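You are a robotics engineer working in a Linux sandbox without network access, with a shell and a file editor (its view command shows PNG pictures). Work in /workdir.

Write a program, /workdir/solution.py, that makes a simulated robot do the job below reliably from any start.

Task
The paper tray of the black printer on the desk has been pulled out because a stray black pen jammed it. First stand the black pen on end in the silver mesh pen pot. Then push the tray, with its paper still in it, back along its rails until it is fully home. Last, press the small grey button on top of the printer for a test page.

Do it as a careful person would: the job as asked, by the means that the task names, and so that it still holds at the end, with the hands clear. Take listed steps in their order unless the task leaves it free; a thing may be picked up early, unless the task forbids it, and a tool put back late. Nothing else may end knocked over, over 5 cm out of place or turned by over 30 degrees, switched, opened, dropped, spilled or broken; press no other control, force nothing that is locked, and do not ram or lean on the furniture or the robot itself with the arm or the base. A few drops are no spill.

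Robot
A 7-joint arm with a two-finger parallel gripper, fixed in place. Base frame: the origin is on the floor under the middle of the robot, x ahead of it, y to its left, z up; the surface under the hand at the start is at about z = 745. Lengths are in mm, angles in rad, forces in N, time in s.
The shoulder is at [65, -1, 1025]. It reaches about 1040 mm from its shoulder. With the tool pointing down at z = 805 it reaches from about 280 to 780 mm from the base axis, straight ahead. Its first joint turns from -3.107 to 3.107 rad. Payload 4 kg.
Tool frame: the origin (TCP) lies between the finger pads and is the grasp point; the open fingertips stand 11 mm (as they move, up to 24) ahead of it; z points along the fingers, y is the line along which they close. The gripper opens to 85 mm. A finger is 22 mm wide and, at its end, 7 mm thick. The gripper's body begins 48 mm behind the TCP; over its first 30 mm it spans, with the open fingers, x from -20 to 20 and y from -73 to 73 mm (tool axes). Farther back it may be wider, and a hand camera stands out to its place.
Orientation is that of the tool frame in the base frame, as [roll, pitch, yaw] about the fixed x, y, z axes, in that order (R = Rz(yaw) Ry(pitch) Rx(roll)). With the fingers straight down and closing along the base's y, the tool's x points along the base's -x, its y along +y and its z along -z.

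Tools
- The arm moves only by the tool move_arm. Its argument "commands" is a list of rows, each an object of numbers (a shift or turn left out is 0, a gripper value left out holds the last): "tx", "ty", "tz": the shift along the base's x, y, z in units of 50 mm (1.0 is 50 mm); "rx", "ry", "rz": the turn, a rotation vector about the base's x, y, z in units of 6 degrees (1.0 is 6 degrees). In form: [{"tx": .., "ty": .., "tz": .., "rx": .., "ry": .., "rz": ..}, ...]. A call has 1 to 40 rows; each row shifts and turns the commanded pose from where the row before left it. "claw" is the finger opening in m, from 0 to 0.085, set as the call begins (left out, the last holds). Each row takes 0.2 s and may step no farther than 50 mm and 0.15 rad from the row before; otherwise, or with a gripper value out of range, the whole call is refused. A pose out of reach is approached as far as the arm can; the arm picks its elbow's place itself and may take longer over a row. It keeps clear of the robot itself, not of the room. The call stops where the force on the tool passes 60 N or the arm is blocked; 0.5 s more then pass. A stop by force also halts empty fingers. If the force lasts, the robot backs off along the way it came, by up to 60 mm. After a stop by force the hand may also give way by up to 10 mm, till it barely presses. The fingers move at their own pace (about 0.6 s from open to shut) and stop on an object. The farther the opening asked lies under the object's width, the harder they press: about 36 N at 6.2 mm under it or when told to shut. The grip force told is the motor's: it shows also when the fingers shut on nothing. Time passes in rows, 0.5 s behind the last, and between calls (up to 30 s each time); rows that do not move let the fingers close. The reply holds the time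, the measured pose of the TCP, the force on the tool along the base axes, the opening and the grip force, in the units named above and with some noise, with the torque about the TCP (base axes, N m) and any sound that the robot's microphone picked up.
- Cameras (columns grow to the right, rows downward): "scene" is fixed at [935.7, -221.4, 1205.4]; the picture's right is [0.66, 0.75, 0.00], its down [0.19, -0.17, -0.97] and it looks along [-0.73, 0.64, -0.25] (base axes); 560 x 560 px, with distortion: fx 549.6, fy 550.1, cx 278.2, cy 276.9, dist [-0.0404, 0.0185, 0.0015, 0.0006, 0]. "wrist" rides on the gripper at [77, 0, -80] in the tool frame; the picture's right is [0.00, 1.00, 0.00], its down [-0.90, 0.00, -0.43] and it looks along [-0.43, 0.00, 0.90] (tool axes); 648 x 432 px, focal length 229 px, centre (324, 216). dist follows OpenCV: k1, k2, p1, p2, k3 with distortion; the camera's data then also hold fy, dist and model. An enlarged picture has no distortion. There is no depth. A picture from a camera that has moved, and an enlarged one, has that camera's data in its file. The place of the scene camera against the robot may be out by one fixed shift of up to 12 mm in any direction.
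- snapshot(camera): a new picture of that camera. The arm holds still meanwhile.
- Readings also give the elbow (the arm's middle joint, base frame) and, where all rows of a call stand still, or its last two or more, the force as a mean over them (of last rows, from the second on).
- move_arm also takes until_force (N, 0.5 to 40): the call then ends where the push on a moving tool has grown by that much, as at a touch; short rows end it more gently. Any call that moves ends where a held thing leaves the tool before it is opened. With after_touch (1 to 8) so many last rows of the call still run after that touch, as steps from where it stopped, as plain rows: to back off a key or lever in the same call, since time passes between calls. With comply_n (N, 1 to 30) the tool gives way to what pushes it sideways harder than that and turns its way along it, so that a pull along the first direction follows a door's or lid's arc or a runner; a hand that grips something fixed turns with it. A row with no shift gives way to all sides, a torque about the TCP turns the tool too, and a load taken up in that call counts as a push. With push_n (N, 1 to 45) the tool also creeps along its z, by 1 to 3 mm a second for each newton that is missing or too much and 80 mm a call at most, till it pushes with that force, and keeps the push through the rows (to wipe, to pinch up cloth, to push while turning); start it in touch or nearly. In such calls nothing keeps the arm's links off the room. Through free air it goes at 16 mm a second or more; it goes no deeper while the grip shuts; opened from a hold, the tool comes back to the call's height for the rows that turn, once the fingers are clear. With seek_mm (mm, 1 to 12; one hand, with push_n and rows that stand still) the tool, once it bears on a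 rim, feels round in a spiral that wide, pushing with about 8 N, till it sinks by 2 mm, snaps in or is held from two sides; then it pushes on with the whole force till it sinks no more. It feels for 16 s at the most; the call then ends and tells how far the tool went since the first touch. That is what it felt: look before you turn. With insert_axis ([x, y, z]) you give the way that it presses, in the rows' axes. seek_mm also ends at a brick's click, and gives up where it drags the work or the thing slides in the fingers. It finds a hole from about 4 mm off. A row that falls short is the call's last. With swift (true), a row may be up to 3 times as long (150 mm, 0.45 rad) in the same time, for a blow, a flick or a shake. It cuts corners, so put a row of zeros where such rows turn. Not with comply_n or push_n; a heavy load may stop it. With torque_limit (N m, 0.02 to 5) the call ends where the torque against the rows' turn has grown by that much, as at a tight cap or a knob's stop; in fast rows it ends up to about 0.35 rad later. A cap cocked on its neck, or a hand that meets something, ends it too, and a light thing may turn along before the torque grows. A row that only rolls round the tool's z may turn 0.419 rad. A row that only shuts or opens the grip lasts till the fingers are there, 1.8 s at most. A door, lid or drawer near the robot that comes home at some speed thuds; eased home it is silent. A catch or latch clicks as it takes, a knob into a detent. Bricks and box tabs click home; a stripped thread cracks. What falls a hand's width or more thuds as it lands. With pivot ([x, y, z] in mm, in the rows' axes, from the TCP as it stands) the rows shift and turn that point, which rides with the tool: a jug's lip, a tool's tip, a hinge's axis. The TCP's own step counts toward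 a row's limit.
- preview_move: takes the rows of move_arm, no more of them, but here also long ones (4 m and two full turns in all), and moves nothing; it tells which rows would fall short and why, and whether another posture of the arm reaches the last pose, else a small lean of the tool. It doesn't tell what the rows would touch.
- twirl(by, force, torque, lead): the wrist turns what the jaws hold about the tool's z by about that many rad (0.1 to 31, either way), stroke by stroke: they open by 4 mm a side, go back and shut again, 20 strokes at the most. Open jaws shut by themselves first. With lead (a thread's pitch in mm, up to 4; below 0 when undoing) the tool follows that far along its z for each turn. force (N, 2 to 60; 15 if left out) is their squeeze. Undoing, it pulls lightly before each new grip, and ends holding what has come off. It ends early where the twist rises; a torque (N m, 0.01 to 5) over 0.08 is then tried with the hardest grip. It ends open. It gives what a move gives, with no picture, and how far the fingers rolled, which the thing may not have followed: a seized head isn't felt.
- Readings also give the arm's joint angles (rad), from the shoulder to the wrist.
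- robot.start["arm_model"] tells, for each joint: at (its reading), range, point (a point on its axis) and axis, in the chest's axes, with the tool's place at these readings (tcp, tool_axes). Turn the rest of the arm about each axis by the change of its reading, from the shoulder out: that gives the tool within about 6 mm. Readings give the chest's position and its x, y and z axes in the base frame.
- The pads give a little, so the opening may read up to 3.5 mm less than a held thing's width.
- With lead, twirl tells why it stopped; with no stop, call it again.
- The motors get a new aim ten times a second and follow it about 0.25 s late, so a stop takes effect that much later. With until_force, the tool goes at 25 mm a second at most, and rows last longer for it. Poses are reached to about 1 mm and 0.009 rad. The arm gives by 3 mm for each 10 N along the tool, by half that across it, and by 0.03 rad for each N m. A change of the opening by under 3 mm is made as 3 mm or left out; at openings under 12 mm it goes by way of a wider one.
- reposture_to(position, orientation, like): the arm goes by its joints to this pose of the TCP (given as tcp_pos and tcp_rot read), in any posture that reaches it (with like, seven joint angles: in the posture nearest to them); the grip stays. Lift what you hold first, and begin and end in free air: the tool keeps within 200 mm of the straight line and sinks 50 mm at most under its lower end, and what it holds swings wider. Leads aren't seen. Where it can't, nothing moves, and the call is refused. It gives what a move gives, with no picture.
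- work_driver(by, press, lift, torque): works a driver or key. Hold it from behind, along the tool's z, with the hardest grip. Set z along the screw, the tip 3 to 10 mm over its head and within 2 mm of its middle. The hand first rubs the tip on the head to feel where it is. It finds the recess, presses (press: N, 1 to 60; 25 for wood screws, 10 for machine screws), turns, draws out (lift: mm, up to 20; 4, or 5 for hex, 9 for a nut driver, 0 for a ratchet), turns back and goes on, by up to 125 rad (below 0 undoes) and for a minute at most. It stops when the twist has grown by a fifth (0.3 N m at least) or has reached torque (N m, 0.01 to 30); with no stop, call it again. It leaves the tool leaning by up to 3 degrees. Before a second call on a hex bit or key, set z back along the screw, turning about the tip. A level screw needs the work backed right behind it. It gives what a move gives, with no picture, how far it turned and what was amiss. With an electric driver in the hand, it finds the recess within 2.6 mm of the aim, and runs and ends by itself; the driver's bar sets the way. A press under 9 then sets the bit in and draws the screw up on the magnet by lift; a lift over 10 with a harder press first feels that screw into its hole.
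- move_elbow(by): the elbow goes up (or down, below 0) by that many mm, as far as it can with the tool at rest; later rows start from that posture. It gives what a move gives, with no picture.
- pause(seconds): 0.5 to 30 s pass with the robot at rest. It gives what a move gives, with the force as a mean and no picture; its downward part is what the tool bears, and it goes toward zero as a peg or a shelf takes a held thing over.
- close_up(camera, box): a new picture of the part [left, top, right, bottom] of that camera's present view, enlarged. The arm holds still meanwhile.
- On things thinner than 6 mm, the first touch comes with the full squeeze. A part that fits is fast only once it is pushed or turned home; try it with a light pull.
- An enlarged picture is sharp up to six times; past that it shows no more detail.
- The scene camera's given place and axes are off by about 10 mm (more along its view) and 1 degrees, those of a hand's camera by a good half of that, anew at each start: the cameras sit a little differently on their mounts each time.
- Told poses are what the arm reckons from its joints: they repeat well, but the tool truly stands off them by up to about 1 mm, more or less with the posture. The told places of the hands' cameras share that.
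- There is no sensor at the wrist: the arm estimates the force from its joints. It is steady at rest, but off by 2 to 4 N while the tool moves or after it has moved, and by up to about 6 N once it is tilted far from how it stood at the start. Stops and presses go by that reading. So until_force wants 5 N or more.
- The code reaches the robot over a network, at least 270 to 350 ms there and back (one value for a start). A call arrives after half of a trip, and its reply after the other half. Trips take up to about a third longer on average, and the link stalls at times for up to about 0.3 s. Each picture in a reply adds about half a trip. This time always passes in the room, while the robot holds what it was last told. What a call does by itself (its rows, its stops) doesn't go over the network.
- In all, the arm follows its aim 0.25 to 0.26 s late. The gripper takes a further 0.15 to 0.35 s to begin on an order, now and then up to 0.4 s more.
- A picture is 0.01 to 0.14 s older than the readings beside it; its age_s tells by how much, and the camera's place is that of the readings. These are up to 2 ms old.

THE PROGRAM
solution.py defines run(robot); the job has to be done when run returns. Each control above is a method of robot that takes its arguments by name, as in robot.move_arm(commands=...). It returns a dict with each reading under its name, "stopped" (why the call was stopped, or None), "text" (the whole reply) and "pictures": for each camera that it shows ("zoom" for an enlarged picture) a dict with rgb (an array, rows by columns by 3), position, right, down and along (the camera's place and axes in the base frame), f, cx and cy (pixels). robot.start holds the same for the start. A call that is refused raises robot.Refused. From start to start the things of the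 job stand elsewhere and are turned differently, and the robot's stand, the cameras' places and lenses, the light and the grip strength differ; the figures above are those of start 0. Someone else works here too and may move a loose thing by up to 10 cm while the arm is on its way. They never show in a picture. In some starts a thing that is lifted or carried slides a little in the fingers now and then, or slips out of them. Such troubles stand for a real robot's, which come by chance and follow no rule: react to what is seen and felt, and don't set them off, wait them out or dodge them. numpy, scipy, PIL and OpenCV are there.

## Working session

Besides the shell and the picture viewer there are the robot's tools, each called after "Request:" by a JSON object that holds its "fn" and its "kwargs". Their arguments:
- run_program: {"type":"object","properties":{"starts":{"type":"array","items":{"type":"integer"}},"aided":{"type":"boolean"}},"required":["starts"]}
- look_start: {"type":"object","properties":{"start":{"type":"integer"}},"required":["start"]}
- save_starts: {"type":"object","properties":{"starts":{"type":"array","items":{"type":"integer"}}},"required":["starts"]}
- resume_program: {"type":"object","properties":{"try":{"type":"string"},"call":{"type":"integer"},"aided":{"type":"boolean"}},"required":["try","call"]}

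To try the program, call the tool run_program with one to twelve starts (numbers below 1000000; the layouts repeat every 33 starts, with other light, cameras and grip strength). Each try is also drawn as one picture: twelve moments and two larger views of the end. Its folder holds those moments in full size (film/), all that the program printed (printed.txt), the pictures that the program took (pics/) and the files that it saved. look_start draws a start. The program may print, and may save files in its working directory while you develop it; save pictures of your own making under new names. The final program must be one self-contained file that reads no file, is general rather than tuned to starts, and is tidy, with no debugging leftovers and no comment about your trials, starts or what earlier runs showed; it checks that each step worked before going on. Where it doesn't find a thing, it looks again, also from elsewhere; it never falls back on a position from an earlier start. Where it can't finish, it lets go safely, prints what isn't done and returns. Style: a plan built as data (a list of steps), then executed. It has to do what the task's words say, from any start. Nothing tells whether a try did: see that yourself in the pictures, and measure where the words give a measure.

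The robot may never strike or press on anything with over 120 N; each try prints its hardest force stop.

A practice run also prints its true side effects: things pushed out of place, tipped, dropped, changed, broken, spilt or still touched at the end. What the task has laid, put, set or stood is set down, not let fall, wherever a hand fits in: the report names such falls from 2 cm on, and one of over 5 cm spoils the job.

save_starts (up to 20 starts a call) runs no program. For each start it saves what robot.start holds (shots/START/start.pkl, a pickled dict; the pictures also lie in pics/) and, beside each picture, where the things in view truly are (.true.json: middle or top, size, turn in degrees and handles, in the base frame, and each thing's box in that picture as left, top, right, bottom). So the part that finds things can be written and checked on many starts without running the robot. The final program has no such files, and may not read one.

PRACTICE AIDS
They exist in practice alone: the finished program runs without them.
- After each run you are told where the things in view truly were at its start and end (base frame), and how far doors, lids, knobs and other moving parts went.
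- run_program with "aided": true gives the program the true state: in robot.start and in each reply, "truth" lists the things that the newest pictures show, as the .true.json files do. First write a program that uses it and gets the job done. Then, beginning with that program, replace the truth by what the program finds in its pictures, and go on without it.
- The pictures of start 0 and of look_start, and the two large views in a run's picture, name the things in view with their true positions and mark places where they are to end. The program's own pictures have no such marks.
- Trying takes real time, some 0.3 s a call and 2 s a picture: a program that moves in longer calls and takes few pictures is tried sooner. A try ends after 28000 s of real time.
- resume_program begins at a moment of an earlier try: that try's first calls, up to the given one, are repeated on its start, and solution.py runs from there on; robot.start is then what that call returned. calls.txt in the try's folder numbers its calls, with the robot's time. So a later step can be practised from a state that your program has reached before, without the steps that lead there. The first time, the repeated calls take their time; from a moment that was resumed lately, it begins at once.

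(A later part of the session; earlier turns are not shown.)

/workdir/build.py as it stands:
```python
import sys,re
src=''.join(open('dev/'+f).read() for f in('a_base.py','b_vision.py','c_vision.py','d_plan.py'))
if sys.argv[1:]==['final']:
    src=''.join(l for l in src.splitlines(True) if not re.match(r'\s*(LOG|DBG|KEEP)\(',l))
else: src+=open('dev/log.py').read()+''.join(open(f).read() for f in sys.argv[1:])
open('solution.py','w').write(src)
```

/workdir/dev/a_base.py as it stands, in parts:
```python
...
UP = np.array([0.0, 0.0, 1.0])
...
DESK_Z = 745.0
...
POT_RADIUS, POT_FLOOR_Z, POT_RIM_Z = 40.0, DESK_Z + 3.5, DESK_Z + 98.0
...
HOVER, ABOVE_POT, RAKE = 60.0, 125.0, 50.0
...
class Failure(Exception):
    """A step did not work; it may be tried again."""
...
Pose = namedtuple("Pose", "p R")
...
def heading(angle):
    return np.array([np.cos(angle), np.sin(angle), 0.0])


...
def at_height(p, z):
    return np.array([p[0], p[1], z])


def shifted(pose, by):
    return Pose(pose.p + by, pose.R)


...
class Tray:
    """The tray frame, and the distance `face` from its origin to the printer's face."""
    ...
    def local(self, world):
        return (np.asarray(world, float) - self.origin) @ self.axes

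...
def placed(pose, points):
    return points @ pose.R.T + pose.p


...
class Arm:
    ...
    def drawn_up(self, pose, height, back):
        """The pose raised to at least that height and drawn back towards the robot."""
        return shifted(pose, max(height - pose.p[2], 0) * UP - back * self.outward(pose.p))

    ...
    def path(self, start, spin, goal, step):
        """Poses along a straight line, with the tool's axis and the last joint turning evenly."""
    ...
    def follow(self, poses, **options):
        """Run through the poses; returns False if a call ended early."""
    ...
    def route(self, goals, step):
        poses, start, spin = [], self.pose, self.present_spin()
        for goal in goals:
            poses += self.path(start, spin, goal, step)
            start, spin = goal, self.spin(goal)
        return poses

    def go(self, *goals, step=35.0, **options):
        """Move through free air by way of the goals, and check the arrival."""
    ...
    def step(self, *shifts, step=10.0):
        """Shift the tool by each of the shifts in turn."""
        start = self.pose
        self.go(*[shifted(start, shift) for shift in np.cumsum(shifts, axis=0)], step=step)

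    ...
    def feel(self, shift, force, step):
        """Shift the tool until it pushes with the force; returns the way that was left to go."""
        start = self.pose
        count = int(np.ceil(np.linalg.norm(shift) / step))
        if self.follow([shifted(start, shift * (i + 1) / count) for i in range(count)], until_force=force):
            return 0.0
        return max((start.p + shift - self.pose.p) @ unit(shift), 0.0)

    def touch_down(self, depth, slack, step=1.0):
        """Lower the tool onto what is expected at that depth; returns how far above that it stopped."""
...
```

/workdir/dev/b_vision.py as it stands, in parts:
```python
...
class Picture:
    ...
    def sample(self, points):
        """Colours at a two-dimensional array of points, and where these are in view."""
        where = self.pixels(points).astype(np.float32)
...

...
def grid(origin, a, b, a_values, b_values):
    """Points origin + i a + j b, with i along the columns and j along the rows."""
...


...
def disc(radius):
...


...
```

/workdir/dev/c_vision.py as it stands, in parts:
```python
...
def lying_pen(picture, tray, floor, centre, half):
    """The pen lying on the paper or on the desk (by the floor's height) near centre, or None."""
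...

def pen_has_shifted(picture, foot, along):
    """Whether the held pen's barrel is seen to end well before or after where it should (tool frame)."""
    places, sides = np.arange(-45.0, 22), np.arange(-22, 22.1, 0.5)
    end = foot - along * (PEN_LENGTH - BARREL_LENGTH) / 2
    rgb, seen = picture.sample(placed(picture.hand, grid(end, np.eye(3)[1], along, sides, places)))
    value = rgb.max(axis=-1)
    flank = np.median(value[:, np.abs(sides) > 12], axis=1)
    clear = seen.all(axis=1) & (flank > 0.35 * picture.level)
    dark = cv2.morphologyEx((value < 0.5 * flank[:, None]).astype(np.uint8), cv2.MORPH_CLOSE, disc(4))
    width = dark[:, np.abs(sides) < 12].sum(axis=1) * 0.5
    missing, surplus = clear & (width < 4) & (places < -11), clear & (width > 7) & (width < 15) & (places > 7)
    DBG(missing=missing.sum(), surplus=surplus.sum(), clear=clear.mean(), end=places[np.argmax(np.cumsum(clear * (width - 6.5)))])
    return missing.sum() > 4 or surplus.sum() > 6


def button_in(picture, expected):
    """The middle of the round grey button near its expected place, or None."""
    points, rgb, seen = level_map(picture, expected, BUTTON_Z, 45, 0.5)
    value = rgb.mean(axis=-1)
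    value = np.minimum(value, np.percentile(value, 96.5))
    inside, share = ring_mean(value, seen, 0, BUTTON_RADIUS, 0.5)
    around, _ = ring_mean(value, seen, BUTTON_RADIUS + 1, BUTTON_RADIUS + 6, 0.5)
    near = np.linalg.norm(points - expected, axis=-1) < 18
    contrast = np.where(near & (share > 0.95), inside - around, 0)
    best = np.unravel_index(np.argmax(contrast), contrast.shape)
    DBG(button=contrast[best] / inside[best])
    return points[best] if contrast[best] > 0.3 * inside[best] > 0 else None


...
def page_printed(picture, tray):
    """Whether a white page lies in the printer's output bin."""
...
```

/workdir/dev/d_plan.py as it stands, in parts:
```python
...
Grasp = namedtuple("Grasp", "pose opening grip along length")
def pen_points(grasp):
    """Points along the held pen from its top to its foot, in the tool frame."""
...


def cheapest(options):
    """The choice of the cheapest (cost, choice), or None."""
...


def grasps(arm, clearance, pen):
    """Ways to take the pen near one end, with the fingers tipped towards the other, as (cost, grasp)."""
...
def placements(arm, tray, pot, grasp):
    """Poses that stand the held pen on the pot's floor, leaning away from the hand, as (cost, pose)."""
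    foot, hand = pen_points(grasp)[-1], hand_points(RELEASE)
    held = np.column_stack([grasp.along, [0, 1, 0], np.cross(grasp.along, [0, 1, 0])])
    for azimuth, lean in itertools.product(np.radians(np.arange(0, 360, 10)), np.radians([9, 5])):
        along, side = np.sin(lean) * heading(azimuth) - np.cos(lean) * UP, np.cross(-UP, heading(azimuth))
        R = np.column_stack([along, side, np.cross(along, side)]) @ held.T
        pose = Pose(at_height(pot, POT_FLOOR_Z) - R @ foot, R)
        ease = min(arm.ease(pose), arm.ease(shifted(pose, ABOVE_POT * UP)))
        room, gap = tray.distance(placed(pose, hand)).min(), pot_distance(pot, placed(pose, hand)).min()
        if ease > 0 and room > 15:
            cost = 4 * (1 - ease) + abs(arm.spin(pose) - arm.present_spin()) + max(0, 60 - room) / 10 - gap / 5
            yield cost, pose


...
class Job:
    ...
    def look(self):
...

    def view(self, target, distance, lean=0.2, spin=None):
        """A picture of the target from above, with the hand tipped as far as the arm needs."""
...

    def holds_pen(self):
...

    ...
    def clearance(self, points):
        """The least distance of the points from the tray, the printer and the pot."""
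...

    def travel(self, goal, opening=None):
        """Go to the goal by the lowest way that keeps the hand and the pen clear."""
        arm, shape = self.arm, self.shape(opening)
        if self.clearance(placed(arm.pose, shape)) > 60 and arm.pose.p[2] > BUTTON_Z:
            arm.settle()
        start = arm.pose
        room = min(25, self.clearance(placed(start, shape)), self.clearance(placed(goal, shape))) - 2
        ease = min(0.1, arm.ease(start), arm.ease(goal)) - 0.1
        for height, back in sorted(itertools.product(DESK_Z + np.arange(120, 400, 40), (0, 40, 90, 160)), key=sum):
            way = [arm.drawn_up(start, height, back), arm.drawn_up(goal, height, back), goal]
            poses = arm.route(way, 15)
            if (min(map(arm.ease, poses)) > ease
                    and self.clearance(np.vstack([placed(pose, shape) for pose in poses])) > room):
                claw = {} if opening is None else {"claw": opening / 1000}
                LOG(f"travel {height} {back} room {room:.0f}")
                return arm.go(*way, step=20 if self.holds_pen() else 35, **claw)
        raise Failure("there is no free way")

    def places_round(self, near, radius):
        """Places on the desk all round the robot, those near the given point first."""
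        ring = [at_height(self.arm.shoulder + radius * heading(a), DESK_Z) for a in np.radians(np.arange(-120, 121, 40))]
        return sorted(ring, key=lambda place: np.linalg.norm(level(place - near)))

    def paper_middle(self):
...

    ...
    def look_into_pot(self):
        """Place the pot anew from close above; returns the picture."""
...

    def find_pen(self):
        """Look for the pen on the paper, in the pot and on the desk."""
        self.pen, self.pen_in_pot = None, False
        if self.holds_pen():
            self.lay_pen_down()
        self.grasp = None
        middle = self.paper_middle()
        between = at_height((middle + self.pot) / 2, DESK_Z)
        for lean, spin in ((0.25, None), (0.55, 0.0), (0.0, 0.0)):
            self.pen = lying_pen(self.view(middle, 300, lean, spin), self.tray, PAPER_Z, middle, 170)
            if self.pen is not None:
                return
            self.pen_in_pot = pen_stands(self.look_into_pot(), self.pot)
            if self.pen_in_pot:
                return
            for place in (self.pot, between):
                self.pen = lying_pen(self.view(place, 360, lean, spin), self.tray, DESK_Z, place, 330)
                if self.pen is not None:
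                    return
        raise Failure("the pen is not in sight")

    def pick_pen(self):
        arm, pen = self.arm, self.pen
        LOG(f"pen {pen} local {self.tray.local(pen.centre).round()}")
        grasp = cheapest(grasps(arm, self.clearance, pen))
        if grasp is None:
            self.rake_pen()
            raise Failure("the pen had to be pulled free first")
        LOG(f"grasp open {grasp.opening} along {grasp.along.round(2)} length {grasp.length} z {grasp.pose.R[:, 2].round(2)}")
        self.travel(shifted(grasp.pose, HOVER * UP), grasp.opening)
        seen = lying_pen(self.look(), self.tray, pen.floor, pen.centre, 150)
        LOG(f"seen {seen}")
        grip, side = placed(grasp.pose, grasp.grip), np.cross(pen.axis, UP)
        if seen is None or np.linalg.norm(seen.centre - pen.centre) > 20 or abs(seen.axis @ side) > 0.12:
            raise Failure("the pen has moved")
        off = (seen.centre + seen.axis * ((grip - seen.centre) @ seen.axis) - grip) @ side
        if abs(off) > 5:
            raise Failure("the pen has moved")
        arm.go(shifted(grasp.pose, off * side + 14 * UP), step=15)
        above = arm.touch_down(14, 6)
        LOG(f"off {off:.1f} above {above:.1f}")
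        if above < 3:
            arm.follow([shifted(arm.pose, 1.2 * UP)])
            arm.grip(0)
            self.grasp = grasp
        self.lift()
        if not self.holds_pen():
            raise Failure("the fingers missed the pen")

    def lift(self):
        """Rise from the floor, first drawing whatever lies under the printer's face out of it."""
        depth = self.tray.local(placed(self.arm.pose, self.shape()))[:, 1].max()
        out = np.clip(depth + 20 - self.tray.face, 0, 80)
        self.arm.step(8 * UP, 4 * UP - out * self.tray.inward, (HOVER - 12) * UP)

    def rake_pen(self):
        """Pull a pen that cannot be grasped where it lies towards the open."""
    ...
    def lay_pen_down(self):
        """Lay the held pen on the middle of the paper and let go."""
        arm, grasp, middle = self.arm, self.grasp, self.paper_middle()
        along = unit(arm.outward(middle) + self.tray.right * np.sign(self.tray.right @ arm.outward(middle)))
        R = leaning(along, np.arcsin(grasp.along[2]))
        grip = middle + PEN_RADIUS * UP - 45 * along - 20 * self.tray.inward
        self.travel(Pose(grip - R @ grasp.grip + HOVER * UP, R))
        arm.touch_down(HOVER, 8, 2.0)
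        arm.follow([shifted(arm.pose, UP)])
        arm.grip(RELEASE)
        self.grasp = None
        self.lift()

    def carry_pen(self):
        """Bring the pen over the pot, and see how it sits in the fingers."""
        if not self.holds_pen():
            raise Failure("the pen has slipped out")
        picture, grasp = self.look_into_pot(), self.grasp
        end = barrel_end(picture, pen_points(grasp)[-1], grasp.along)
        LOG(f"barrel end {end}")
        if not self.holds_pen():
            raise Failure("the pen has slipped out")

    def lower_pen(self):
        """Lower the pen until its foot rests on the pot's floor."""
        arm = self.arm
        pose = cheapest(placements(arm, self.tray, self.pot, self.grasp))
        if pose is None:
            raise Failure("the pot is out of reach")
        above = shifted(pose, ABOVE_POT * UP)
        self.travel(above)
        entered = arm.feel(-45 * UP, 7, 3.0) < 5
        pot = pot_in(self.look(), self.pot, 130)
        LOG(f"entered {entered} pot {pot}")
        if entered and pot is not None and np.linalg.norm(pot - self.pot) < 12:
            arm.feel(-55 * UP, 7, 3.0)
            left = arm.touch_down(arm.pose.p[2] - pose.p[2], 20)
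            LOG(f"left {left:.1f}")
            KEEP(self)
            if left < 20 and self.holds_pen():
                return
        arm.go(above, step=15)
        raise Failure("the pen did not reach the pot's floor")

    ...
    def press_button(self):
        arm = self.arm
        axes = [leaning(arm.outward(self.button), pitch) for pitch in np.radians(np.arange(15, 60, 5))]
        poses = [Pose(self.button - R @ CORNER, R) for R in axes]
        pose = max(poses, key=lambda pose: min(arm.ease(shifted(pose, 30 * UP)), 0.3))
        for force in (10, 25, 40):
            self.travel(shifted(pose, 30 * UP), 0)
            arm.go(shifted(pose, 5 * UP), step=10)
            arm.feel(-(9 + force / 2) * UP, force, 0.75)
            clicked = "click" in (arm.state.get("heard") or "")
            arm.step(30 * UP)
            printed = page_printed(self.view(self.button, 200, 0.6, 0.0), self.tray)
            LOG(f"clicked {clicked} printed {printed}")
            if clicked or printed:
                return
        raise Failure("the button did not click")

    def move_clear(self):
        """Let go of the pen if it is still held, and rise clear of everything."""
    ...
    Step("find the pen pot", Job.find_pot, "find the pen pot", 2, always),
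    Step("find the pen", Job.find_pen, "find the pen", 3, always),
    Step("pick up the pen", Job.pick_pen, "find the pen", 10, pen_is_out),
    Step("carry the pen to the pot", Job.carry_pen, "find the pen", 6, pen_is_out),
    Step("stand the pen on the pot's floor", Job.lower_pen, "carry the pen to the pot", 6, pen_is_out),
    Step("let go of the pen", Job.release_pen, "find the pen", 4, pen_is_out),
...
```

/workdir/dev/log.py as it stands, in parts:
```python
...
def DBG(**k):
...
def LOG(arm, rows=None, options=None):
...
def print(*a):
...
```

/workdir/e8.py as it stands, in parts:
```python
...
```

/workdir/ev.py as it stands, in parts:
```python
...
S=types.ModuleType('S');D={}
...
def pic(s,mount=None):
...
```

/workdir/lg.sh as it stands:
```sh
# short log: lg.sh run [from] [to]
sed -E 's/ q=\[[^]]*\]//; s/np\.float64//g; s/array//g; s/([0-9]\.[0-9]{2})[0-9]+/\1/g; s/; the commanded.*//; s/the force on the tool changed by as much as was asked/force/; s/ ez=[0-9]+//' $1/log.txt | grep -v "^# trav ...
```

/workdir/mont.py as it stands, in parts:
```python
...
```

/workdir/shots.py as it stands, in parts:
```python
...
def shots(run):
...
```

```bash
cd /workdir && python - <<'E'
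def sub(f,a,b,n=1):
    s=open(f).read(); assert s.count(a)>=1,(f,a); assert n==0 or s.count(a)==n,(f,a,s.count(a)); open(f,'w').write(s.replace(a,b))
def between(f,a,b,new):
    s=open(f).read(); i=s.index(a); j=s.index(b,i); open(f,'w').write(s[:i]+new+s[j:])
A,B,C,D=['dev/'+x for x in('a_base.py','b_vision.py','c_vision.py','d_plan.py')]
sub(D,'''        pose = Pose(at_height(pot, POT_FLOOR_Z) - R @ foot, R)
''','''        aside = 22 - (POT_RIM_Z - POT_FLOOR_Z) * np.tan(lean)
        pose = Pose(at_height(pot, POT_FLOOR_Z) - aside * heading(azimuth) - R @ foot, R)
''')
sub(D,'''leaning away from the hand, as (cost, pose)''','''leaning to the far rim, as (cost, pose)''')
between(D,'        room = min(25, self.clearance','    def places_round','''        wanted = min(25, self.clearance(placed(start, shape)), self.clearance(placed(goal, shape))) - 2
        ease = min(0.1, arm.ease(start), arm.ease(goal)) - 0.1
        detours = sorted(itertools.product(DESK_Z + np.arange(120, 400, 40), (0, 40, 90, 160)), key=sum)
        for room, (height, back) in itertools.product((wanted, min(wanted, 2)), detours):
            way = [arm.drawn_up(start, height, back), arm.drawn_up(goal, height, back), goal]
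            poses = arm.route(way, 15)
            if (min(map(arm.ease, poses)) > ease
                    and self.clearance(np.vstack([placed(pose, shape) for pose in poses])) > room):
                claw = {} if opening is None else {"claw": opening / 1000}
                LOG(f"travel {height} {back} room {room:.0f}")
                return arm.go(*way, step=20 if self.holds_pen() else 35, **claw)
        raise Failure("there is no free way")

''')
between(D,'    def find_pen(self):','        middle = self.paper_middle()\n        between','''    def find_pen(self):
        """Look for the pen on the paper, in the pot and on the desk."""
        if self.holds_pen():
            self.lay_pen_down()
        elif self.grasp is not None:
            self.arm.grip(self.grasp.opening)
        self.pen, self.grasp, self.pen_in_pot = None, None, False
''')
between(D,'    def pick_pen(self):','    def lift(self):','''    def hover_over_pen(self):
        """Bring the open fingers over the pen, following it if it lies elsewhere; returns the grasp."""
        for _ in range(3):
            pen = self.pen
            LOG(f"pen {pen} local {self.tray.local(pen.centre).round()}")
            grasp = cheapest(grasps(self.arm, self.clearance, pen))
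            if grasp is None:
                self.rake_pen()
                raise Failure("the pen had to be pulled free first")
            LOG(f"grasp open {grasp.opening} along {grasp.along.round(2)} length {grasp.length} z {grasp.pose.R[:, 2].round(2)}")
            self.travel(shifted(grasp.pose, HOVER * UP), grasp.opening)
            self.pen = seen = lying_pen(self.look(), self.tray, pen.floor, pen.centre, 150)
            LOG(f"seen {seen}")
            if seen is None:
                break
            side, grip = np.cross(pen.axis, UP), placed(grasp.pose, grasp.grip)
            off = (seen.centre + seen.axis * ((grip - seen.centre) @ seen.axis) - grip) @ side
            LOG(f"off {off:.1f} along {(seen.centre - pen.centre) @ pen.axis:.1f} turn {seen.axis @ side:.3f}")
            if abs(off) < 3 and abs(seen.axis @ side) < 0.08 and np.linalg.norm(seen.centre - pen.centre) < 8:
                return grasp._replace(pose=shifted(grasp.pose, off * side))
        raise Failure("the pen has moved")

    def pick_pen(self):
        arm, grasp = self.arm, self.hover_over_pen()
        arm.go(shifted(grasp.pose, 14 * UP), step=15)
        above = arm.touch_down(14, 6)
        LOG(f"above {above:.1f}")
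        if above < 3:
            arm.follow([shifted(arm.pose, 1.2 * UP)])
            arm.grip(0)
            self.grasp = grasp
        self.lift()
        if not self.holds_pen():
            raise Failure("the fingers missed the pen")

''')
between(D,'        self.travel(Pose(grip - R @ grasp.grip + HOVER','        arm.follow([shifted(arm.pose, UP)])','''        pose = Pose(grip - R @ grasp.grip, R)
        self.travel(shifted(pose, ABOVE_POT * UP))
        arm.feel((15 - ABOVE_POT) * UP, 7, 4.0)
        arm.touch_down(arm.pose.p[2] - pose.p[2], 8, 1.5)
''')
between(D,'    def carry_pen(self):','    def lower_pen(self):','''    def check_hold(self, picture):
        if not self.holds_pen():
            raise Failure("the pen has slipped out")
        if pen_has_shifted(picture, pen_points(self.grasp)[-1], self.grasp.along):
            raise Failure("the pen has shifted in the fingers")
        LOG("hold is good")

    def carry_pen(self):
        """Bring the pen over the pot, and see how it sits in the fingers."""
        if not self.holds_pen():
            raise Failure("the pen has slipped out")
        self.check_hold(self.look_into_pot())

''')
sub(D,'''        self.travel(above)
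        entered''','''        self.travel(above)
        self.check_hold(self.look())
        entered''')
between(D,'            clicked = "click"','        raise Failure("the button did not click")','''            clicked = "click" in (arm.state.get("heard") or "")
            arm.step(30 * UP)
            LOG(f"clicked {clicked}")
            if clicked:
                return
            self.robot.pause(seconds=10)
            if page_printed(self.view(self.button, 200, 0.6, 0.0), self.tray):
                return
''')
sub(D,'"find the pen", 3, always','"find the pen", 4, always')
sub(D,'"find the pen", 10, pen_is_out','"find the pen", 16, pen_is_out')
sub(D,'Job.carry_pen, "find the pen", 6','Job.carry_pen, "find the pen", 12')
sub(D,'"carry the pen to the pot", 6, pen','"carry the pen to the pot", 10, pen')
E
cat > e10.py <<'E'
from ev import *
tr=lambda s,n:next((t for t in s['truth'] or [] if t['name']==n),None)
for r in sys.argv[1:]:
    o=[]
    for k,s in enumerate(shots(r)):
        if s['tray'] is None or s['pot'] is None: continue
        p=pic(s,s['mount']);t=S.Tray(*s['tray']);q=tr(s,'pen')
        if s['grasp'] and 5<s['width']<16:
            g=S.Grasp(None,*s['grasp']);v=S.pen_has_shifted(p,S.pen_points(g)[-1],g.along)
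            o.append(f"{k}:{s['name'][:5]} {v} m{D['missing']} s{D['surplus']} c{D['clear']:.1f} e{D['end']:.0f}")
        elif q and s['name'] in('find_pen','pick_pen','pick_pen_hover_over_pen'):
            c=np.array(q['centre'],float);fl=782. if c[2]>770 else 745.
            pen=S.lying_pen(p,t,fl,c,150)
            o.append(f"{k}:"+('None' if pen is None else '%.0f'%np.linalg.norm(pen.centre-c)))
    print(r[5:],' '.join(o))
E
python e10.py runs/00[789]_*; python e8.py | cut -c1-200; python build.py
```

```text
007_start3 6:6 7:6 8:5 9:5 10:look_ False m0 s0 c1.0 e-1 11:lower False m0 s0 c1.0 e-1 12:<modu False m0 s0 c1.0 e0
008_start11 6:5 7:6 8:7 9:6 10:6 11:13 13:3 14:6 15:12 17:3 18:4 19:look_ False m0 s0 c1.0 e-5 20:lower False m0 s0 c1.0 e-5 21:<modu True m17 s0 c1.0 e-35
008_start18 6:5 7:5 8:5 9:5 10:look_ False m0 s0 c1.0 e-2 11:lower False m0 s0 c1.0 e-3 12:<modu False m0 s0 c1.0 e-3
start0 | tray -0.4,0.2 0.0 199.7 -5.2,-1.9,0.5 -4.6,-1.2,0.7 | tray -0.3,0.3 0.0 199.6 -5.5,-1.9,0.6 -4.7,-1.8,0.6 fp []
start1 | tray -0.9,-0.5 -0.5 199.7 -4.2,-1.3,-0.3 -4.9,-0.8,-0.1 | tray -0.6,-0.6 -0.3 199.8 -4.1,-1.4,-0.1 -4.3,-1.5,0.1 fp []
start2 | tray 0.2,0.1 -0.2 199.8 -4.8,-1.7,0.0 -4.4,-1.2,0.1 | tray 0.6,-0.0 0.0 199.9 -4.3,-1.8,0.3 -4.2,-1.6,0.4 fp []
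start3 | tray -0.4,0.4 -0.1 199.7 -6.3,-0.9,0.3 -4.8,-0.8,-0.0 | tray -0.3,0.5 -0.1 199.5 -6.4,-1.1,0.3 -5.6,-0.7,-0.0 fp []
start4 | tray -2.6,-0.2 -0.7 199.7 -6.5,-0.7,-0.7 -4.7,-0.5,-0.4 | tray -2.4,-0.4 -0.5 199.9 -6.4,-0.3,-0.5 -5.6,0.2,-0.2 fp []
start5 | tray 1.1,0.4 -0.2 199.5 -2.0,-0.0,-0.2 8.4,-0.2,0.7 | tray 1.0,0.2 -0.2 200.0 -2.2,-0.1,-0.2 7.1,0.2,0.7 fp []
start6 | tray 1.7,-0.5 0.3 199.5 -2.9,-0.7,0.7 -2.2,-1.3,0.7 | tray 1.5,-0.6 0.1 199.7 -3.0,-0.7,0.5 -2.4,-1.2,0.6 fp []
start7 | tray 0.1,1.1 -0.2 199.4 -4.3,-2.9,-0.3 -3.9,-3.6,-0.4 | tray 0.6,1.1 0.1 199.4 -4.3,-2.9,-0.0 -4.2,-3.0,-0.1 fp []
start8 | tray 1.8,0.1 0.2 199.4 -2.8,-0.2,0.5 -2.2,-0.2,0.6 | tray 1.5,-0.0 -0.1 199.7 -2.4,-0.0,0.2 -2.4,-0.1,0.4 fp []Traceback (most recent call last):
  File "/workdir/e10.py", line 5, in <module>
    for k,s in enumerate(shots(r)):
                         ~~~~~^^^
  File "/workdir/shots.py", line 4, in shots
    S=pickle.load(open(run+'/shots.pkl','rb'))
                  ~~~~^^^^^^^^^^^^^^^^^^^^^^^
FileNotFoundError: [Errno 2] No such file or directory: 'runs/008_start24/shots.pkl'
```

```bash
cd /workdir && bash lg.sh runs/008_start11 "@ 19" "== push"; python shots.py 2 0 19,20,21,22 runs/008_start11; python e10.py runs/008_start5 runs/009_*
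```

```text
@ 19 look_into_pot w=10.1 pen [340.0, 218.0, 944.0] -80.0 138 inhand along -0.6 side 0.0 out -0.1 tilt exp 38 pot [350.0, 200.0, 794.0]
# pot [350.71 201.08  745.        ] {'pot': 0.99}
# barrel end -19.0 {'width': 9.0}
# == stand the pen on the pot's floor 
  t=184.4 n=40 {} p=[352.6, 199.2, 995.3] F=[0.5, 0.4, -0.7] w=10.1 g=30.9 
  t=185.6 n=2 {} p=[353.0, 197.8, 996.0] F=[-0.8, 0.2, -1.3] w=10.1 g=30.4 
  t=189.4 n=15 {'until_force': 7} p=[352.9, 197.8, 950.7] F=[0.6, 0.1, 0.0] w=10.1 g=31.0 
@ 20 lower_pen w=10.1 pen [345.0, 211.0, 900.0] -64.0 98 inhand along -2.2 side -0.1 out 0.1 tilt exp 81 pot [350.0, 200.0, 794.0]
# entered True pot [350.71 201.08  745.        ] {'pot': 0.81}
  t=194.7 n=19 {'until_force': 7} p=[353.3, 198.1, 895.6] F=[-0.7, 0.2, 0.7] w=10.1 g=31.2 
  t=201.8 n=40 {'until_force': 5} p=[352.9, 198.0, 870.1] F=[-1.2, 0.5, -1.1] w=10.1 g=31.0 {'stopped': 'stopped in row 30: force
# left -1.3 
@ 21 <module>_lower_pen w=10.1 pen [345.0, 211.0, 819.0] -63.0 98 inhand along -1.7 side 0.0 out -0.2 tilt exp 81 pot [350.0, 200.0, 794.0]
# == let go of the pen 
  t=203.5 n=1 {} p=[352.9, 198.0, 871.5] F=[-0.6, 0.7, -1.7] w=10.1 g=30.8 
  t=205.7 n=0 {'claw': 30.0} p=[352.9, 197.9, 871.6] F=[-0.8, 0.7, -1.5] w=29.6 g=0.1 
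  t=208.6 n=10 {} p=[367.7, 172.6, 1010.2] F=[0.5, 0.0, -2.6] w=29.6 g=0.0 
  t=212.5 n=15 {} p=[288.8, 195.6, 985.4] F=[1.9, 0.3, -0.6] w=29.6 g=0.0 
@ 22 look_into_pot w=29.6 pen [345.0, 203.0, 807.0] -55.0 125 pot [350.0, 200.0, 794.0]
# pot [350.71 202.08  745.        ] {'pot': 0.99}
008_start5 6:2 7:2 8:look_ False m0 s0 c1.0 e-2 9:lower False m0 s0 c1.0 e-3 10:<modu False m0 s0 c1.0 e-10
009_start11 6:7 7:8 8:8 9:_run_ False m0 s0 c1.0 e0 10:6 11:7 12:5 13:6 14:_run_ False m0 s0 c1.0 e1 15:_run_ False m0 s5 c0.6 e17 16:8 17:8 18:_run_ False m0 s0 c1.0 e0 19:_run_ False m0 s1 c1.0 e21 20:7 21:8 22:_run_ False m0 s4 c1.0 e1 23:_run_ False m0 s0 c1.0 e21 24:8 25:8 26:_run_ False m0 s5 c1.0 e1 27:_run_ False m0 s0 c1.0 e21
009_start2 6:5 7:4 8:_run_ False m0 s0 c1.0 e0 9:_run_ False m0 s0 c0.7 e7 10:4 11:3 12:5 13:4 14:4 15:3 16:4 17:3 18:4 19:3
009_start24 6:4 7:5 8:5 9:_run_ False m0 s3 c1.0 e16 10:_run_ False m0 s1 c1.0 e21 11:4 12:5 13:_run_ False m0 s3 c1.0 e1 14:_run_ False m0 s3 c1.0 e21 15:5 16:5 17:_run_ False m0 s6 c1.0 e0 18:_run_ False m0 s5 c1.0 e21 19:5 20:5 21:_run_ False m0 s5 c1.0 e2 22:_run_ True m0 s9 c1.0 e21 23:5 24:5 25:_run_ False m0 s5 c1.0 e0 26:_run_ False m0 s5 c1.0 e21 27:5 28:5 29:_run_ False m0 s6 c1.0 e21 30:_run_ True m0 s9 c1.0 e21
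```

View /workdir/my/a.png

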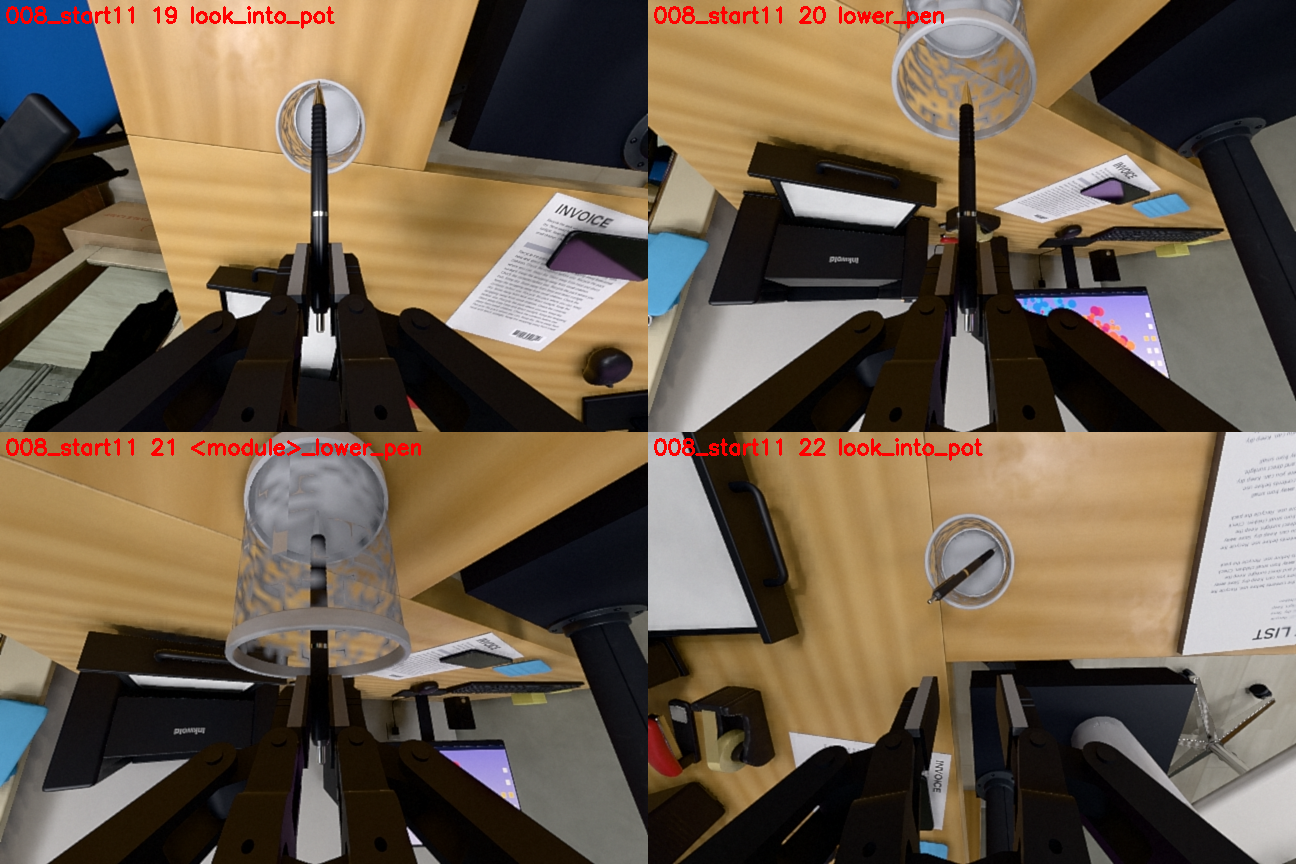

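```bash
cd /workdir && python - <<'E'
def between(f,a,b,new):
    s=open(f).read(); i=s.index(a); j=s.index(b,i); open(f,'w').write(s[:i]+new+s[j:])
C='dev/c_vision.py'
between(C,'def pen_has_shifted','def button_in','''def pen_has_shifted(picture, foot, along):
    """Whether the background shows where the held pen's barrel should be, near its foot (tool frame)."""
    places, sides = np.arange(-60.0, -25), np.arange(-22, 22.1, 0.5)
    rgb, seen = picture.sample(placed(picture.hand, grid(foot, np.eye(3)[1], along, sides, places)))
    value = rgb.max(axis=-1)
    flank = np.median(value[:, np.abs(sides) > 12], axis=1)
    clear = seen.all(axis=1) & (flank > 0.35 * picture.level)
    dark = cv2.morphologyEx((value < 0.5 * flank[:, None]).astype(np.uint8), cv2.MORPH_CLOSE, disc(4))
    width = dark[:, np.abs(sides) < 12].sum(axis=1) * 0.5
    DBG(missing=np.sum(clear & (width < 4)), clear=clear.mean(), width=np.median(width))
    return np.sum(clear & (width < 4)) > 4


''')
E
sed -i "s/ s{D\['surplus'\]}//; s/ e{D\['end'\]:.0f}/ w{D['width']}/" e10.py; python e10.py runs/008_start5 runs/009_start24; python build.py
cat > sm.py <<'E'
# one-line summary per run
import sys,re,os
for r in sys.argv[1:]:
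    if not os.path.exists(r+'/log.txt'): print(r,'no log');continue
    L=open(r+'/log.txt').read()
    g=lambda p:re.findall(p,L)
    pens=g(r'@ \d+ \S+ w=\S+ pen \[([^]]*)\] (\S+) (\d+)')
    print(r[5:],'t',g(r't=(\S+)')[-1],'| off',g(r'# off (\S+) along (\S+)'),'above',g(r'# above (\S+)'),'w',g(r"'claw': 0\} .* w=(\S+)"),'len',g(r'length (\S+)'),'left',g(r'# left (\S+)'),'tilt',pens[-1][2] if pens else '', 'stands',g(r"'stands': ([\d.]+)"),'reach',g(r'# reached (\S+)'),'rake',len(g('# rake')),'settle',len(g('settle')),'pots',min(map(float,g(r"'pot': ([\d.]+)")or[0])),'!!',[x[10:70] for x in g(r'!! (Could.*)')])
E
```

```text
008_start5 6:2 7:2 8:look_ False m0 c1.0 w8.5 9:lower False m0 c1.0 w9.0 10:<modu False m0 c1.0 w12.0
009_start24 6:4 7:5 8:5 9:_run_ False m0 c1.0 w9.0 10:_run_ False m0 c1.0 w13.5 11:4 12:5 13:_run_ False m0 c1.0 w9.0 14:_run_ False m0 c1.0 w13.0 15:5 16:5 17:_run_ False m0 c1.0 w9.0 18:_run_ False m0 c1.0 w16.0 19:5 20:5 21:_run_ False m0 c1.0 w9.0 22:_run_ False m0 c1.0 w14.5 23:5 24:5 25:_run_ False m0 c1.0 w9.0 26:_run_ False m0 c1.0 w14.0 27:5 28:5 29:_run_ False m0 c1.0 w9.0 30:_run_ False m0 c1.0 w14.0
```

Request:
{"fn": "run_program", "kwargs": {"starts": [9,16,17,20,24,26,27,29,30,2], "aided": true}}

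```text
start 9: the program ran to its end; ended at 298 s after 116 calls; force stops 0; side effects: none; picture: runs/012_start9/film.png
truly, at the start (base frame, mm): pen middle [428.0, 494.0, 787.0], turned -164.0 degrees; pen pot middle [350.0, 200.0, 794.0], turned 90.0 degrees; laser printer paper tray middle [390.0, 571.0, 774.0], slid to 220.0 (shut 0.0, open 246.0); laser printer print button middle [233.0, 725.0, 964.0], slid to -0.0 (shut 0.0, open 3.0); invoice middle [-50.0, 420.0, 746.0], turned 170.0 degrees; mobile phone middle [-95.0, 342.0, 751.0], turned 90.0 degrees; tape dispenser middle [100.0, 610.0, 781.0], turned 170.0 degrees
truly, at the end (base frame, mm): pen middle [332.0, 216.0, 819.0], turned 140.0 degrees; pen pot middle [350.0, 200.0, 794.0], turned 90.0 degrees; laser printer paper tray middle [390.0, 791.0, 774.0], slid to 0.0 (shut 0.0, open 246.0); laser printer print button middle [233.0, 725.0, 964.0], slid to -0.0 (shut 0.0, open 3.0); invoice middle [-50.0, 420.0, 746.0], turned 170.0 degrees; tape dispenser middle [100.0, 610.0, 781.0], turned 170.0 degrees; mobile phone middle [-95.0, 342.0, 751.0], turned 90.0 degrees
truly, parts that move: laser printer paper tray slides from 0 (shut) to 246 (open) mm: 220 at the start, -0 to 220 on the way, 0 at the end; laser printer print button slides from 0 (shut) to 3 (open) mm: -0 at the start, -0 to 3 on the way, -0 at the end; stapler arm turns from 0 (shut) to 9 (open) degrees: -0 at the start, -0 to -0 on the way, -0 at the end; computer power button slides from 0 (shut) to 3 (open) mm: -0 at the start, -0 to -0 on the way, -0 at the end
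Could not pick up the pen: the fingers missed the pen.
Could not carry the pen to the pot: the pen has shifted in the fingers.
Could not carry the pen to the pot: the pen has shifted in the fingers.
Could not carry the pen to the pot: the pen has shifted in the fingers.
The job is done.

start 16: the program ran to its end; ended at 165 s after 54 calls; force stops 0; side effects: none; picture: runs/012_start16/film.png
truly, at the start (base frame, mm): pen middle [591.0, -493.0, 787.0], turned -16.0 degrees; pen pot middle [200.0, -400.0, 794.0], turned 0.0 degrees; laser printer paper tray middle [571.0, -440.0, 774.0], slid to 220.0 (shut 0.0, open 246.0); laser printer print button middle [725.0, -283.0, 964.0], slid to -0.0 (shut 0.0, open 3.0); computer power button middle [767.0, 32.0, 1055.0], slid to -0.0 (shut 0.0, open 3.0)
truly, at the end (base frame, mm): pen middle [179.0, -413.0, 818.0], turned 42.0 degrees; pen pot middle [200.0, -400.0, 794.0], turned 0.0 degrees; laser printer paper tray middle [791.0, -440.0, 774.0], slid to 0.0 (shut 0.0, open 246.0); laser printer print button middle [725.0, -283.0, 964.0], slid to -0.0 (shut 0.0, open 3.0); invoice middle [420.0, 0.0, 746.0], turned 80.0 degrees; computer power button middle [767.0, 32.0, 1055.0], slid to -0.0 (shut 0.0, open 3.0); tape dispenser middle [610.0, -150.0, 781.0], turned 80.0 degrees; mobile phone middle [342.0, 45.0, 751.0], turned 0.0 degrees
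truly, parts that move: laser printer paper tray slides from 0 (shut) to 246 (open) mm: 220 at the start, -0 to 220 on the way, 0 at the end; laser printer print button slides from 0 (shut) to 3 (open) mm: -0 at the start, -0 to 3 on the way, -0 at the end; computer power button slides from 0 (shut) to 3 (open) mm: -0 at the start, -0 to -0 on the way, -0 at the end; stapler arm turns from 0 (shut) to 9 (open) degrees: -0 at the start, -0 to -0 on the way, -0 at the end
The job is done.

start 17: the program ran to its end; ended at 148 s after 58 calls; force stops 0; side effects: none; picture: runs/012_start17/film.png
truly, at the start (base frame, mm): pen middle [480.0, 587.0, 787.0], turned -160.0 degrees; pen pot middle [400.0, 200.0, 794.0], turned 90.0 degrees; laser printer paper tray middle [440.0, 571.0, 774.0], slid to 220.0 (shut 0.0, open 246.0); laser printer print button middle [283.0, 725.0, 964.0], slid to -0.0 (shut 0.0, open 3.0); price list middle [425.0, -175.0, 750.0], turned 95.0 degrees
truly, at the end (base frame, mm): pen middle [428.0, 200.0, 818.0], turned 7.0 degrees; pen pot middle [400.0, 200.0, 794.0], turned 90.0 degrees; laser printer paper tray middle [440.0, 791.0, 774.0], slid to 0.0 (shut 0.0, open 246.0); laser printer print button middle [283.0, 725.0, 964.0], slid to -0.0 (shut 0.0, open 3.0); invoice middle [0.0, 420.0, 746.0], turned 170.0 degrees; mobile phone middle [-45.0, 342.0, 751.0], turned 90.0 degrees; tape dispenser middle [150.0, 610.0, 781.0], turned 170.0 degrees
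truly, parts that move: laser printer paper tray slides from 0 (shut) to 246 (open) mm: 220 at the start, -0 to 220 on the way, 0 at the end; laser printer print button slides from 0 (shut) to 3 (open) mm: -0 at the start, -0 to 3 on the way, -0 at the end; stapler arm turns from 0 (shut) to 9 (open) degrees: -0 at the start, -0 to -0 on the way, -0 at the end; computer power button slides from 0 (shut) to 3 (open) mm: -0 at the start, -0 to -0 on the way, -0 at the end
Could not carry the pen to the pot: the arm stopped early (stopped in row 5: the held thing left the tool; the commanded pose is n
Could not stand the pen on the pot's floor: the arm stopped early (stopped in row 19: the held thing left the tool; the commanded 
Could not carry the pen to the pot: the pen has slipped out.
The job is done.

start 20: the program ran to its end; ended at 174 s after 61 calls; force stops 0; side effects: none; picture: runs/012_start20/film.png
truly, at the start (base frame, mm): pen middle [550.0, -468.0, 787.0], turned 101.0 degrees; pen pot middle [200.0, -400.0, 794.0], turned 0.0 degrees; laser printer paper tray middle [571.0, -440.0, 774.0], slid to 220.0 (shut 0.0, open 246.0); laser printer print button middle [725.0, -283.0, 964.0], slid to -0.0 (shut 0.0, open 3.0); mobile phone middle [342.0, 45.0, 751.0], turned 0.0 degrees; invoice middle [420.0, 0.0, 746.0], turned 80.0 degrees; computer power button middle [767.0, 32.0, 1055.0], slid to -0.0 (shut 0.0, open 3.0); face mask middle [340.0, 250.0, 750.0], turned 80.0 degrees
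truly, at the end (base frame, mm): pen middle [225.0, -395.0, 818.0], turned 5.0 degrees; pen pot middle [200.0, -400.0, 794.0], turned 0.0 degrees; laser printer paper tray middle [791.0, -440.0, 774.0], slid to 0.0 (shut 0.0, open 246.0); laser printer print button middle [725.0, -283.0, 964.0], slid to -0.0 (shut 0.0, open 3.0); invoice middle [420.0, 0.0, 746.0], turned 80.0 degrees; computer power button middle [767.0, 32.0, 1055.0], slid to -0.0 (shut 0.0, open 3.0); tape dispenser middle [610.0, -150.0, 781.0], turned 80.0 degrees; mobile phone middle [342.0, 45.0, 751.0], turned 0.0 degrees
truly, parts that move: laser printer paper tray slides from 0 (shut) to 246 (open) mm: 220 at the start, -0 to 220 on the way, 0 at the end; laser printer print button slides from 0 (shut) to 3 (open) mm: -0 at the start, -0 to 3 on the way, -0 at the end; computer power button slides from 0 (shut) to 3 (open) mm: -0 at the start, -0 to -0 on the way, -0 at the end; stapler arm turns from 0 (shut) to 9 (open) degrees: -0 at the start, -0 to -0 on the way, -0 at the end
Could not pick up the pen: the fingers missed the pen.
The job is done.

start 24: the program ran to its end; ended at 157 s after 73 calls; force stops 0; side effects: none; picture: runs/012_start24/film.png
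truly, at the start (base frame, mm): pen middle [382.0, 687.0, 787.0], turned 15.0 degrees; pen pot middle [350.0, 250.0, 794.0], turned 90.0 degrees; laser printer paper tray middle [390.0, 621.0, 774.0], slid to 220.0 (shut 0.0, open 246.0); laser printer print button middle [233.0, 775.0, 964.0], slid to -0.0 (shut 0.0, open 3.0)
truly, at the end (base frame, mm): pen middle [364.0, 729.0, 786.0], turned 12.0 degrees; pen pot middle [350.0, 250.0, 794.0], turned 90.0 degrees; laser printer paper tray middle [390.0, 619.0, 774.0], slid to 222.0 (shut 0.0, open 246.0); laser printer print button middle [233.0, 775.0, 964.0], slid to -0.0 (shut 0.0, open 3.0)
truly, parts that move: laser printer paper tray slides from 0 (shut) to 246 (open) mm: 220 at the start, 220 to 222.1 on the way, 222 at the end; laser printer print button slides from 0 (shut) to 3 (open) mm: -0 at the start, -0 to -0 on the way, -0 at the end; stapler arm turns from 0 (shut) to 9 (open) degrees: -0 at the start, -0 to -0 on the way, -0 at the end
Could not pick up the pen: the pen had to be pulled free first.
Could not pick up the pen: the arm stopped early (stopped in row 7: the held thing left the tool; the commanded pose is now the me
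Could not pick up the pen: the fingers missed the pen.
Could not pick up the pen: the pen is out of reach.
Could not pick up the pen: the pen is out of reach.
Could not pick up the pen: the pen is out of reach.
Could not pick up the pen: the pen is out of reach.
Could not pick up the pen: the pen is out of reach.
Could not pick up the pen: the pen is out of reach.
Could not pick up the pen: the pen is out of reach.
Could not pick up the pen: the pen is out of reach.
Could not pick up the pen: the pen is out of reach.
Could not pick up the pen: the pen is out of reach.
Could not pick up the pen: the pen is out of reach.
Could not pick up the pen: the pen is out of reach.
Could not pick up the pen: the pen is out of reach.
Not done: pick up the pen, carry the pen to the pot, stand the pen on the pot's floor, let go of the pen, push the tray home, find

start 26: the program ran to its end; ended at 166 s after 60 calls; force stops 0; side effects: none; picture: runs/012_start26/film.png
truly, at the start (base frame, mm): pen middle [597.0, -411.0, 787.0], turned -100.0 degrees; pen pot middle [200.0, -350.0, 794.0], turned 0.0 degrees; laser printer paper tray middle [571.0, -390.0, 774.0], slid to 220.0 (shut 0.0, open 246.0); laser printer print button middle [725.0, -233.0, 964.0], slid to -0.0 (shut 0.0, open 3.0)
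truly, at the end (base frame, mm): pen middle [223.0, -340.0, 817.0], turned -164.0 degrees; pen pot middle [200.0, -350.0, 794.0], turned 0.0 degrees; laser printer paper tray middle [791.0, -390.0, 774.0], slid to 0.0 (shut 0.0, open 246.0); laser printer print button middle [725.0, -233.0, 964.0], slid to -0.0 (shut 0.0, open 3.0); tape dispenser middle [610.0, -100.0, 781.0], turned 80.0 degrees; computer power button middle [767.0, 82.0, 1055.0], slid to -0.0 (shut 0.0, open 3.0); invoice middle [420.0, 50.0, 746.0], turned 80.0 degrees; mobile phone middle [342.0, 95.0, 751.0], turned 0.0 degrees
truly, parts that move: laser printer paper tray slides from 0 (shut) to 246 (open) mm: 220 at the start, -0 to 220.9 on the way, 0 at the end; laser printer print button slides from 0 (shut) to 3 (open) mm: -0 at the start, -0 to 3 on the way, -0 at the end; stapler arm turns from 0 (shut) to 9 (open) degrees: -0 at the start, -0 to -0 on the way, -0 at the end; computer power button slides from 0 (shut) to 3 (open) mm: -0 at the start, -0 to -0 on the way, -0 at the end
Could not pick up the pen: the pen had to be pulled free first.
The job is done.

start 27: the program ran to its end; ended at 144 s after 53 calls; force stops 0; side effects: none; picture: runs/012_start27/film.png
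truly, at the start (base frame, mm): pen middle [429.0, 609.0, 787.0], turned -26.0 degrees; pen pot middle [400.0, 200.0, 794.0], turned 90.0 degrees; laser printer paper tray middle [440.0, 571.0, 774.0], slid to 220.0 (shut 0.0, open 246.0); laser printer print button middle [283.0, 725.0, 964.0], slid to -0.0 (shut 0.0, open 3.0)
truly, at the end (base frame, mm): pen middle [412.0, 177.0, 819.0], turned -59.0 degrees; pen pot middle [400.0, 200.0, 794.0], turned 90.0 degrees; laser printer paper tray middle [440.0, 791.0, 774.0], slid to 0.4 (shut 0.0, open 246.0); laser printer print button middle [283.0, 725.0, 964.0], slid to -0.0 (shut 0.0, open 3.0); invoice middle [0.0, 420.0, 746.0], turned 170.0 degrees; mobile phone middle [-45.0, 342.0, 751.0], turned 90.0 degrees; tape dispenser middle [150.0, 610.0, 781.0], turned 170.0 degrees
truly, parts that move: laser printer paper tray slides from 0 (shut) to 246 (open) mm: 220 at the start, 0.4 to 220 on the way, 0.4 at the end; laser printer print button slides from 0 (shut) to 3 (open) mm: -0 at the start, -0 to 3 on the way, -0 at the end; stapler arm turns from 0 (shut) to 9 (open) degrees: -0 at the start, -0 to -0 on the way, -0 at the end; computer power button slides from 0 (shut) to 3 (open) mm: -0 at the start, -0 to -0 on the way, -0 at the end
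The job is done.

start 29: the program ran to its end; ended at 186 s after 71 calls; force stops 0; side effects: none; picture: runs/012_start29/film.png
truly, at the start (base frame, mm): pen middle [431.0, 517.0, 787.0], turned 25.0 degrees; pen pot middle [350.0, 200.0, 794.0], turned 90.0 degrees; laser printer paper tray middle [390.0, 571.0, 774.0], slid to 220.0 (shut 0.0, open 246.0); laser printer print button middle [233.0, 725.0, 964.0], slid to -0.0 (shut 0.0, open 3.0); mobile phone middle [-95.0, 342.0, 751.0], turned 90.0 degrees; invoice middle [-50.0, 420.0, 746.0], turned 170.0 degrees; computer power button middle [-82.0, 767.0, 1055.0], slid to -0.0 (shut 0.0, open 3.0); face mask middle [-300.0, 340.0, 750.0], turned 170.0 degrees
truly, at the end (base frame, mm): pen middle [364.0, 178.0, 818.0], turned -54.0 degrees; pen pot middle [350.0, 200.0, 794.0], turned 90.0 degrees; laser printer paper tray middle [390.0, 791.0, 774.0], slid to 0.0 (shut 0.0, open 246.0); laser printer print button middle [233.0, 725.0, 964.0], slid to -0.0 (shut 0.0, open 3.0); invoice middle [-50.0, 420.0, 746.0], turned 170.0 degrees; tape dispenser middle [100.0, 610.0, 781.0], turned 170.0 degrees; mobile phone middle [-95.0, 342.0, 751.0], turned 90.0 degrees
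truly, parts that move: laser printer paper tray slides from 0 (shut) to 246 (open) mm: 220 at the start, -0 to 220 on the way, 0 at the end; laser printer print button slides from 0 (shut) to 3 (open) mm: -0 at the start, -0 to 3 on the way, -0 at the end; computer power button slides from 0 (shut) to 3 (open) mm: -0 at the start, -0 to -0 on the way, -0 at the end; stapler arm turns from 0 (shut) to 9 (open) degrees: -0 at the start, -0 to -0 on the way, -0 at the end
Could not carry the pen to the pot: the arm stopped early (stopped in row 12: the held thing left the tool; the commanded pose is 
The job is done.

start 30: the program ran to its end; ended at 219 s after 127 calls; force stops 0; side effects: none; picture: runs/012_start30/film.png
truly, at the start (base frame, mm): pen middle [502.0, 552.0, 787.0], turned 85.0 degrees; pen pot middle [400.0, 200.0, 794.0], turned 90.0 degrees; laser printer paper tray middle [440.0, 571.0, 774.0], slid to 220.0 (shut 0.0, open 246.0); laser printer print button middle [283.0, 725.0, 964.0], slid to -0.0 (shut 0.0, open 3.0)
truly, at the end (base frame, mm): pen middle [292.0, 113.0, 750.0], turned -180.0 degrees; pen pot middle [400.0, 200.0, 794.0], turned 90.0 degrees; laser printer paper tray middle [440.0, 571.0, 774.0], slid to 220.0 (shut 0.0, open 246.0); laser printer print button middle [283.0, 725.0, 964.0], slid to -0.0 (shut 0.0, open 3.0)
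truly, parts that move: laser printer paper tray slides from 0 (shut) to 246 (open) mm: 220 at the start, 220 to 220 on the way, 220 at the end; laser printer print button slides from 0 (shut) to 3 (open) mm: -0 at the start, -0 to -0 on the way, -0 at the end; stapler arm turns from 0 (shut) to 9 (open) degrees: -0 at the start, -0 to -0 on the way, -0 at the end
Could not stand the pen on the pot's floor: the arm stopped early (stopped in row 9: the held thing left the tool; the commanded p
Could not carry the pen to the pot: the pen has slipped out.
Could not find the pen: the pen is not in sight.
Could not find the pen: the pen is not in sight.
Could not find the pen: the pen is not in sight.
Could not find the pen: the pen is not in sight.
Not done: find the pen, pick up the pen, carry the pen to the pot, stand the pen on the pot's floor, let go of the pen, push the t

start 2: the program ran to its end; ended at 158 s after 58 calls; force stops 0; side effects: none; picture: runs/012_start2/film.png
truly, at the start (base frame, mm): pen middle [385.0, 541.0, 787.0], turned -58.0 degrees; pen pot middle [350.0, 200.0, 794.0], turned 90.0 degrees; laser printer paper tray middle [390.0, 571.0, 774.0], slid to 220.0 (shut 0.0, open 246.0); laser printer print button middle [233.0, 725.0, 964.0], slid to -0.0 (shut 0.0, open 3.0)
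truly, at the end (base frame, mm): pen middle [356.0, 175.0, 819.0], turned -68.0 degrees; pen pot middle [350.0, 200.0, 794.0], turned 90.0 degrees; laser printer paper tray middle [390.0, 791.0, 774.0], slid to 0.0 (shut 0.0, open 246.0); laser printer print button middle [233.0, 725.0, 964.0], slid to -0.0 (shut 0.0, open 3.0); invoice middle [-50.0, 420.0, 746.0], turned 170.0 degrees; tape dispenser middle [100.0, 610.0, 781.0], turned 170.0 degrees; mobile phone middle [-95.0, 342.0, 751.0], turned 90.0 degrees
truly, parts that move: laser printer paper tray slides from 0 (shut) to 246 (open) mm: 220 at the start, -0 to 220 on the way, 0 at the end; laser printer print button slides from 0 (shut) to 3 (open) mm: -0 at the start, -0 to 3 on the way, -0 at the end; stapler arm turns from 0 (shut) to 9 (open) degrees: -0 at the start, -0 to -0 on the way, -0 at the end; computer power button slides from 0 (shut) to 3 (open) mm: -0 at the start, -0 to -0 on the way, -0 at the end
Could not stand the pen on the pot's floor: the pen did not reach the pot's floor.
The job is done.
```

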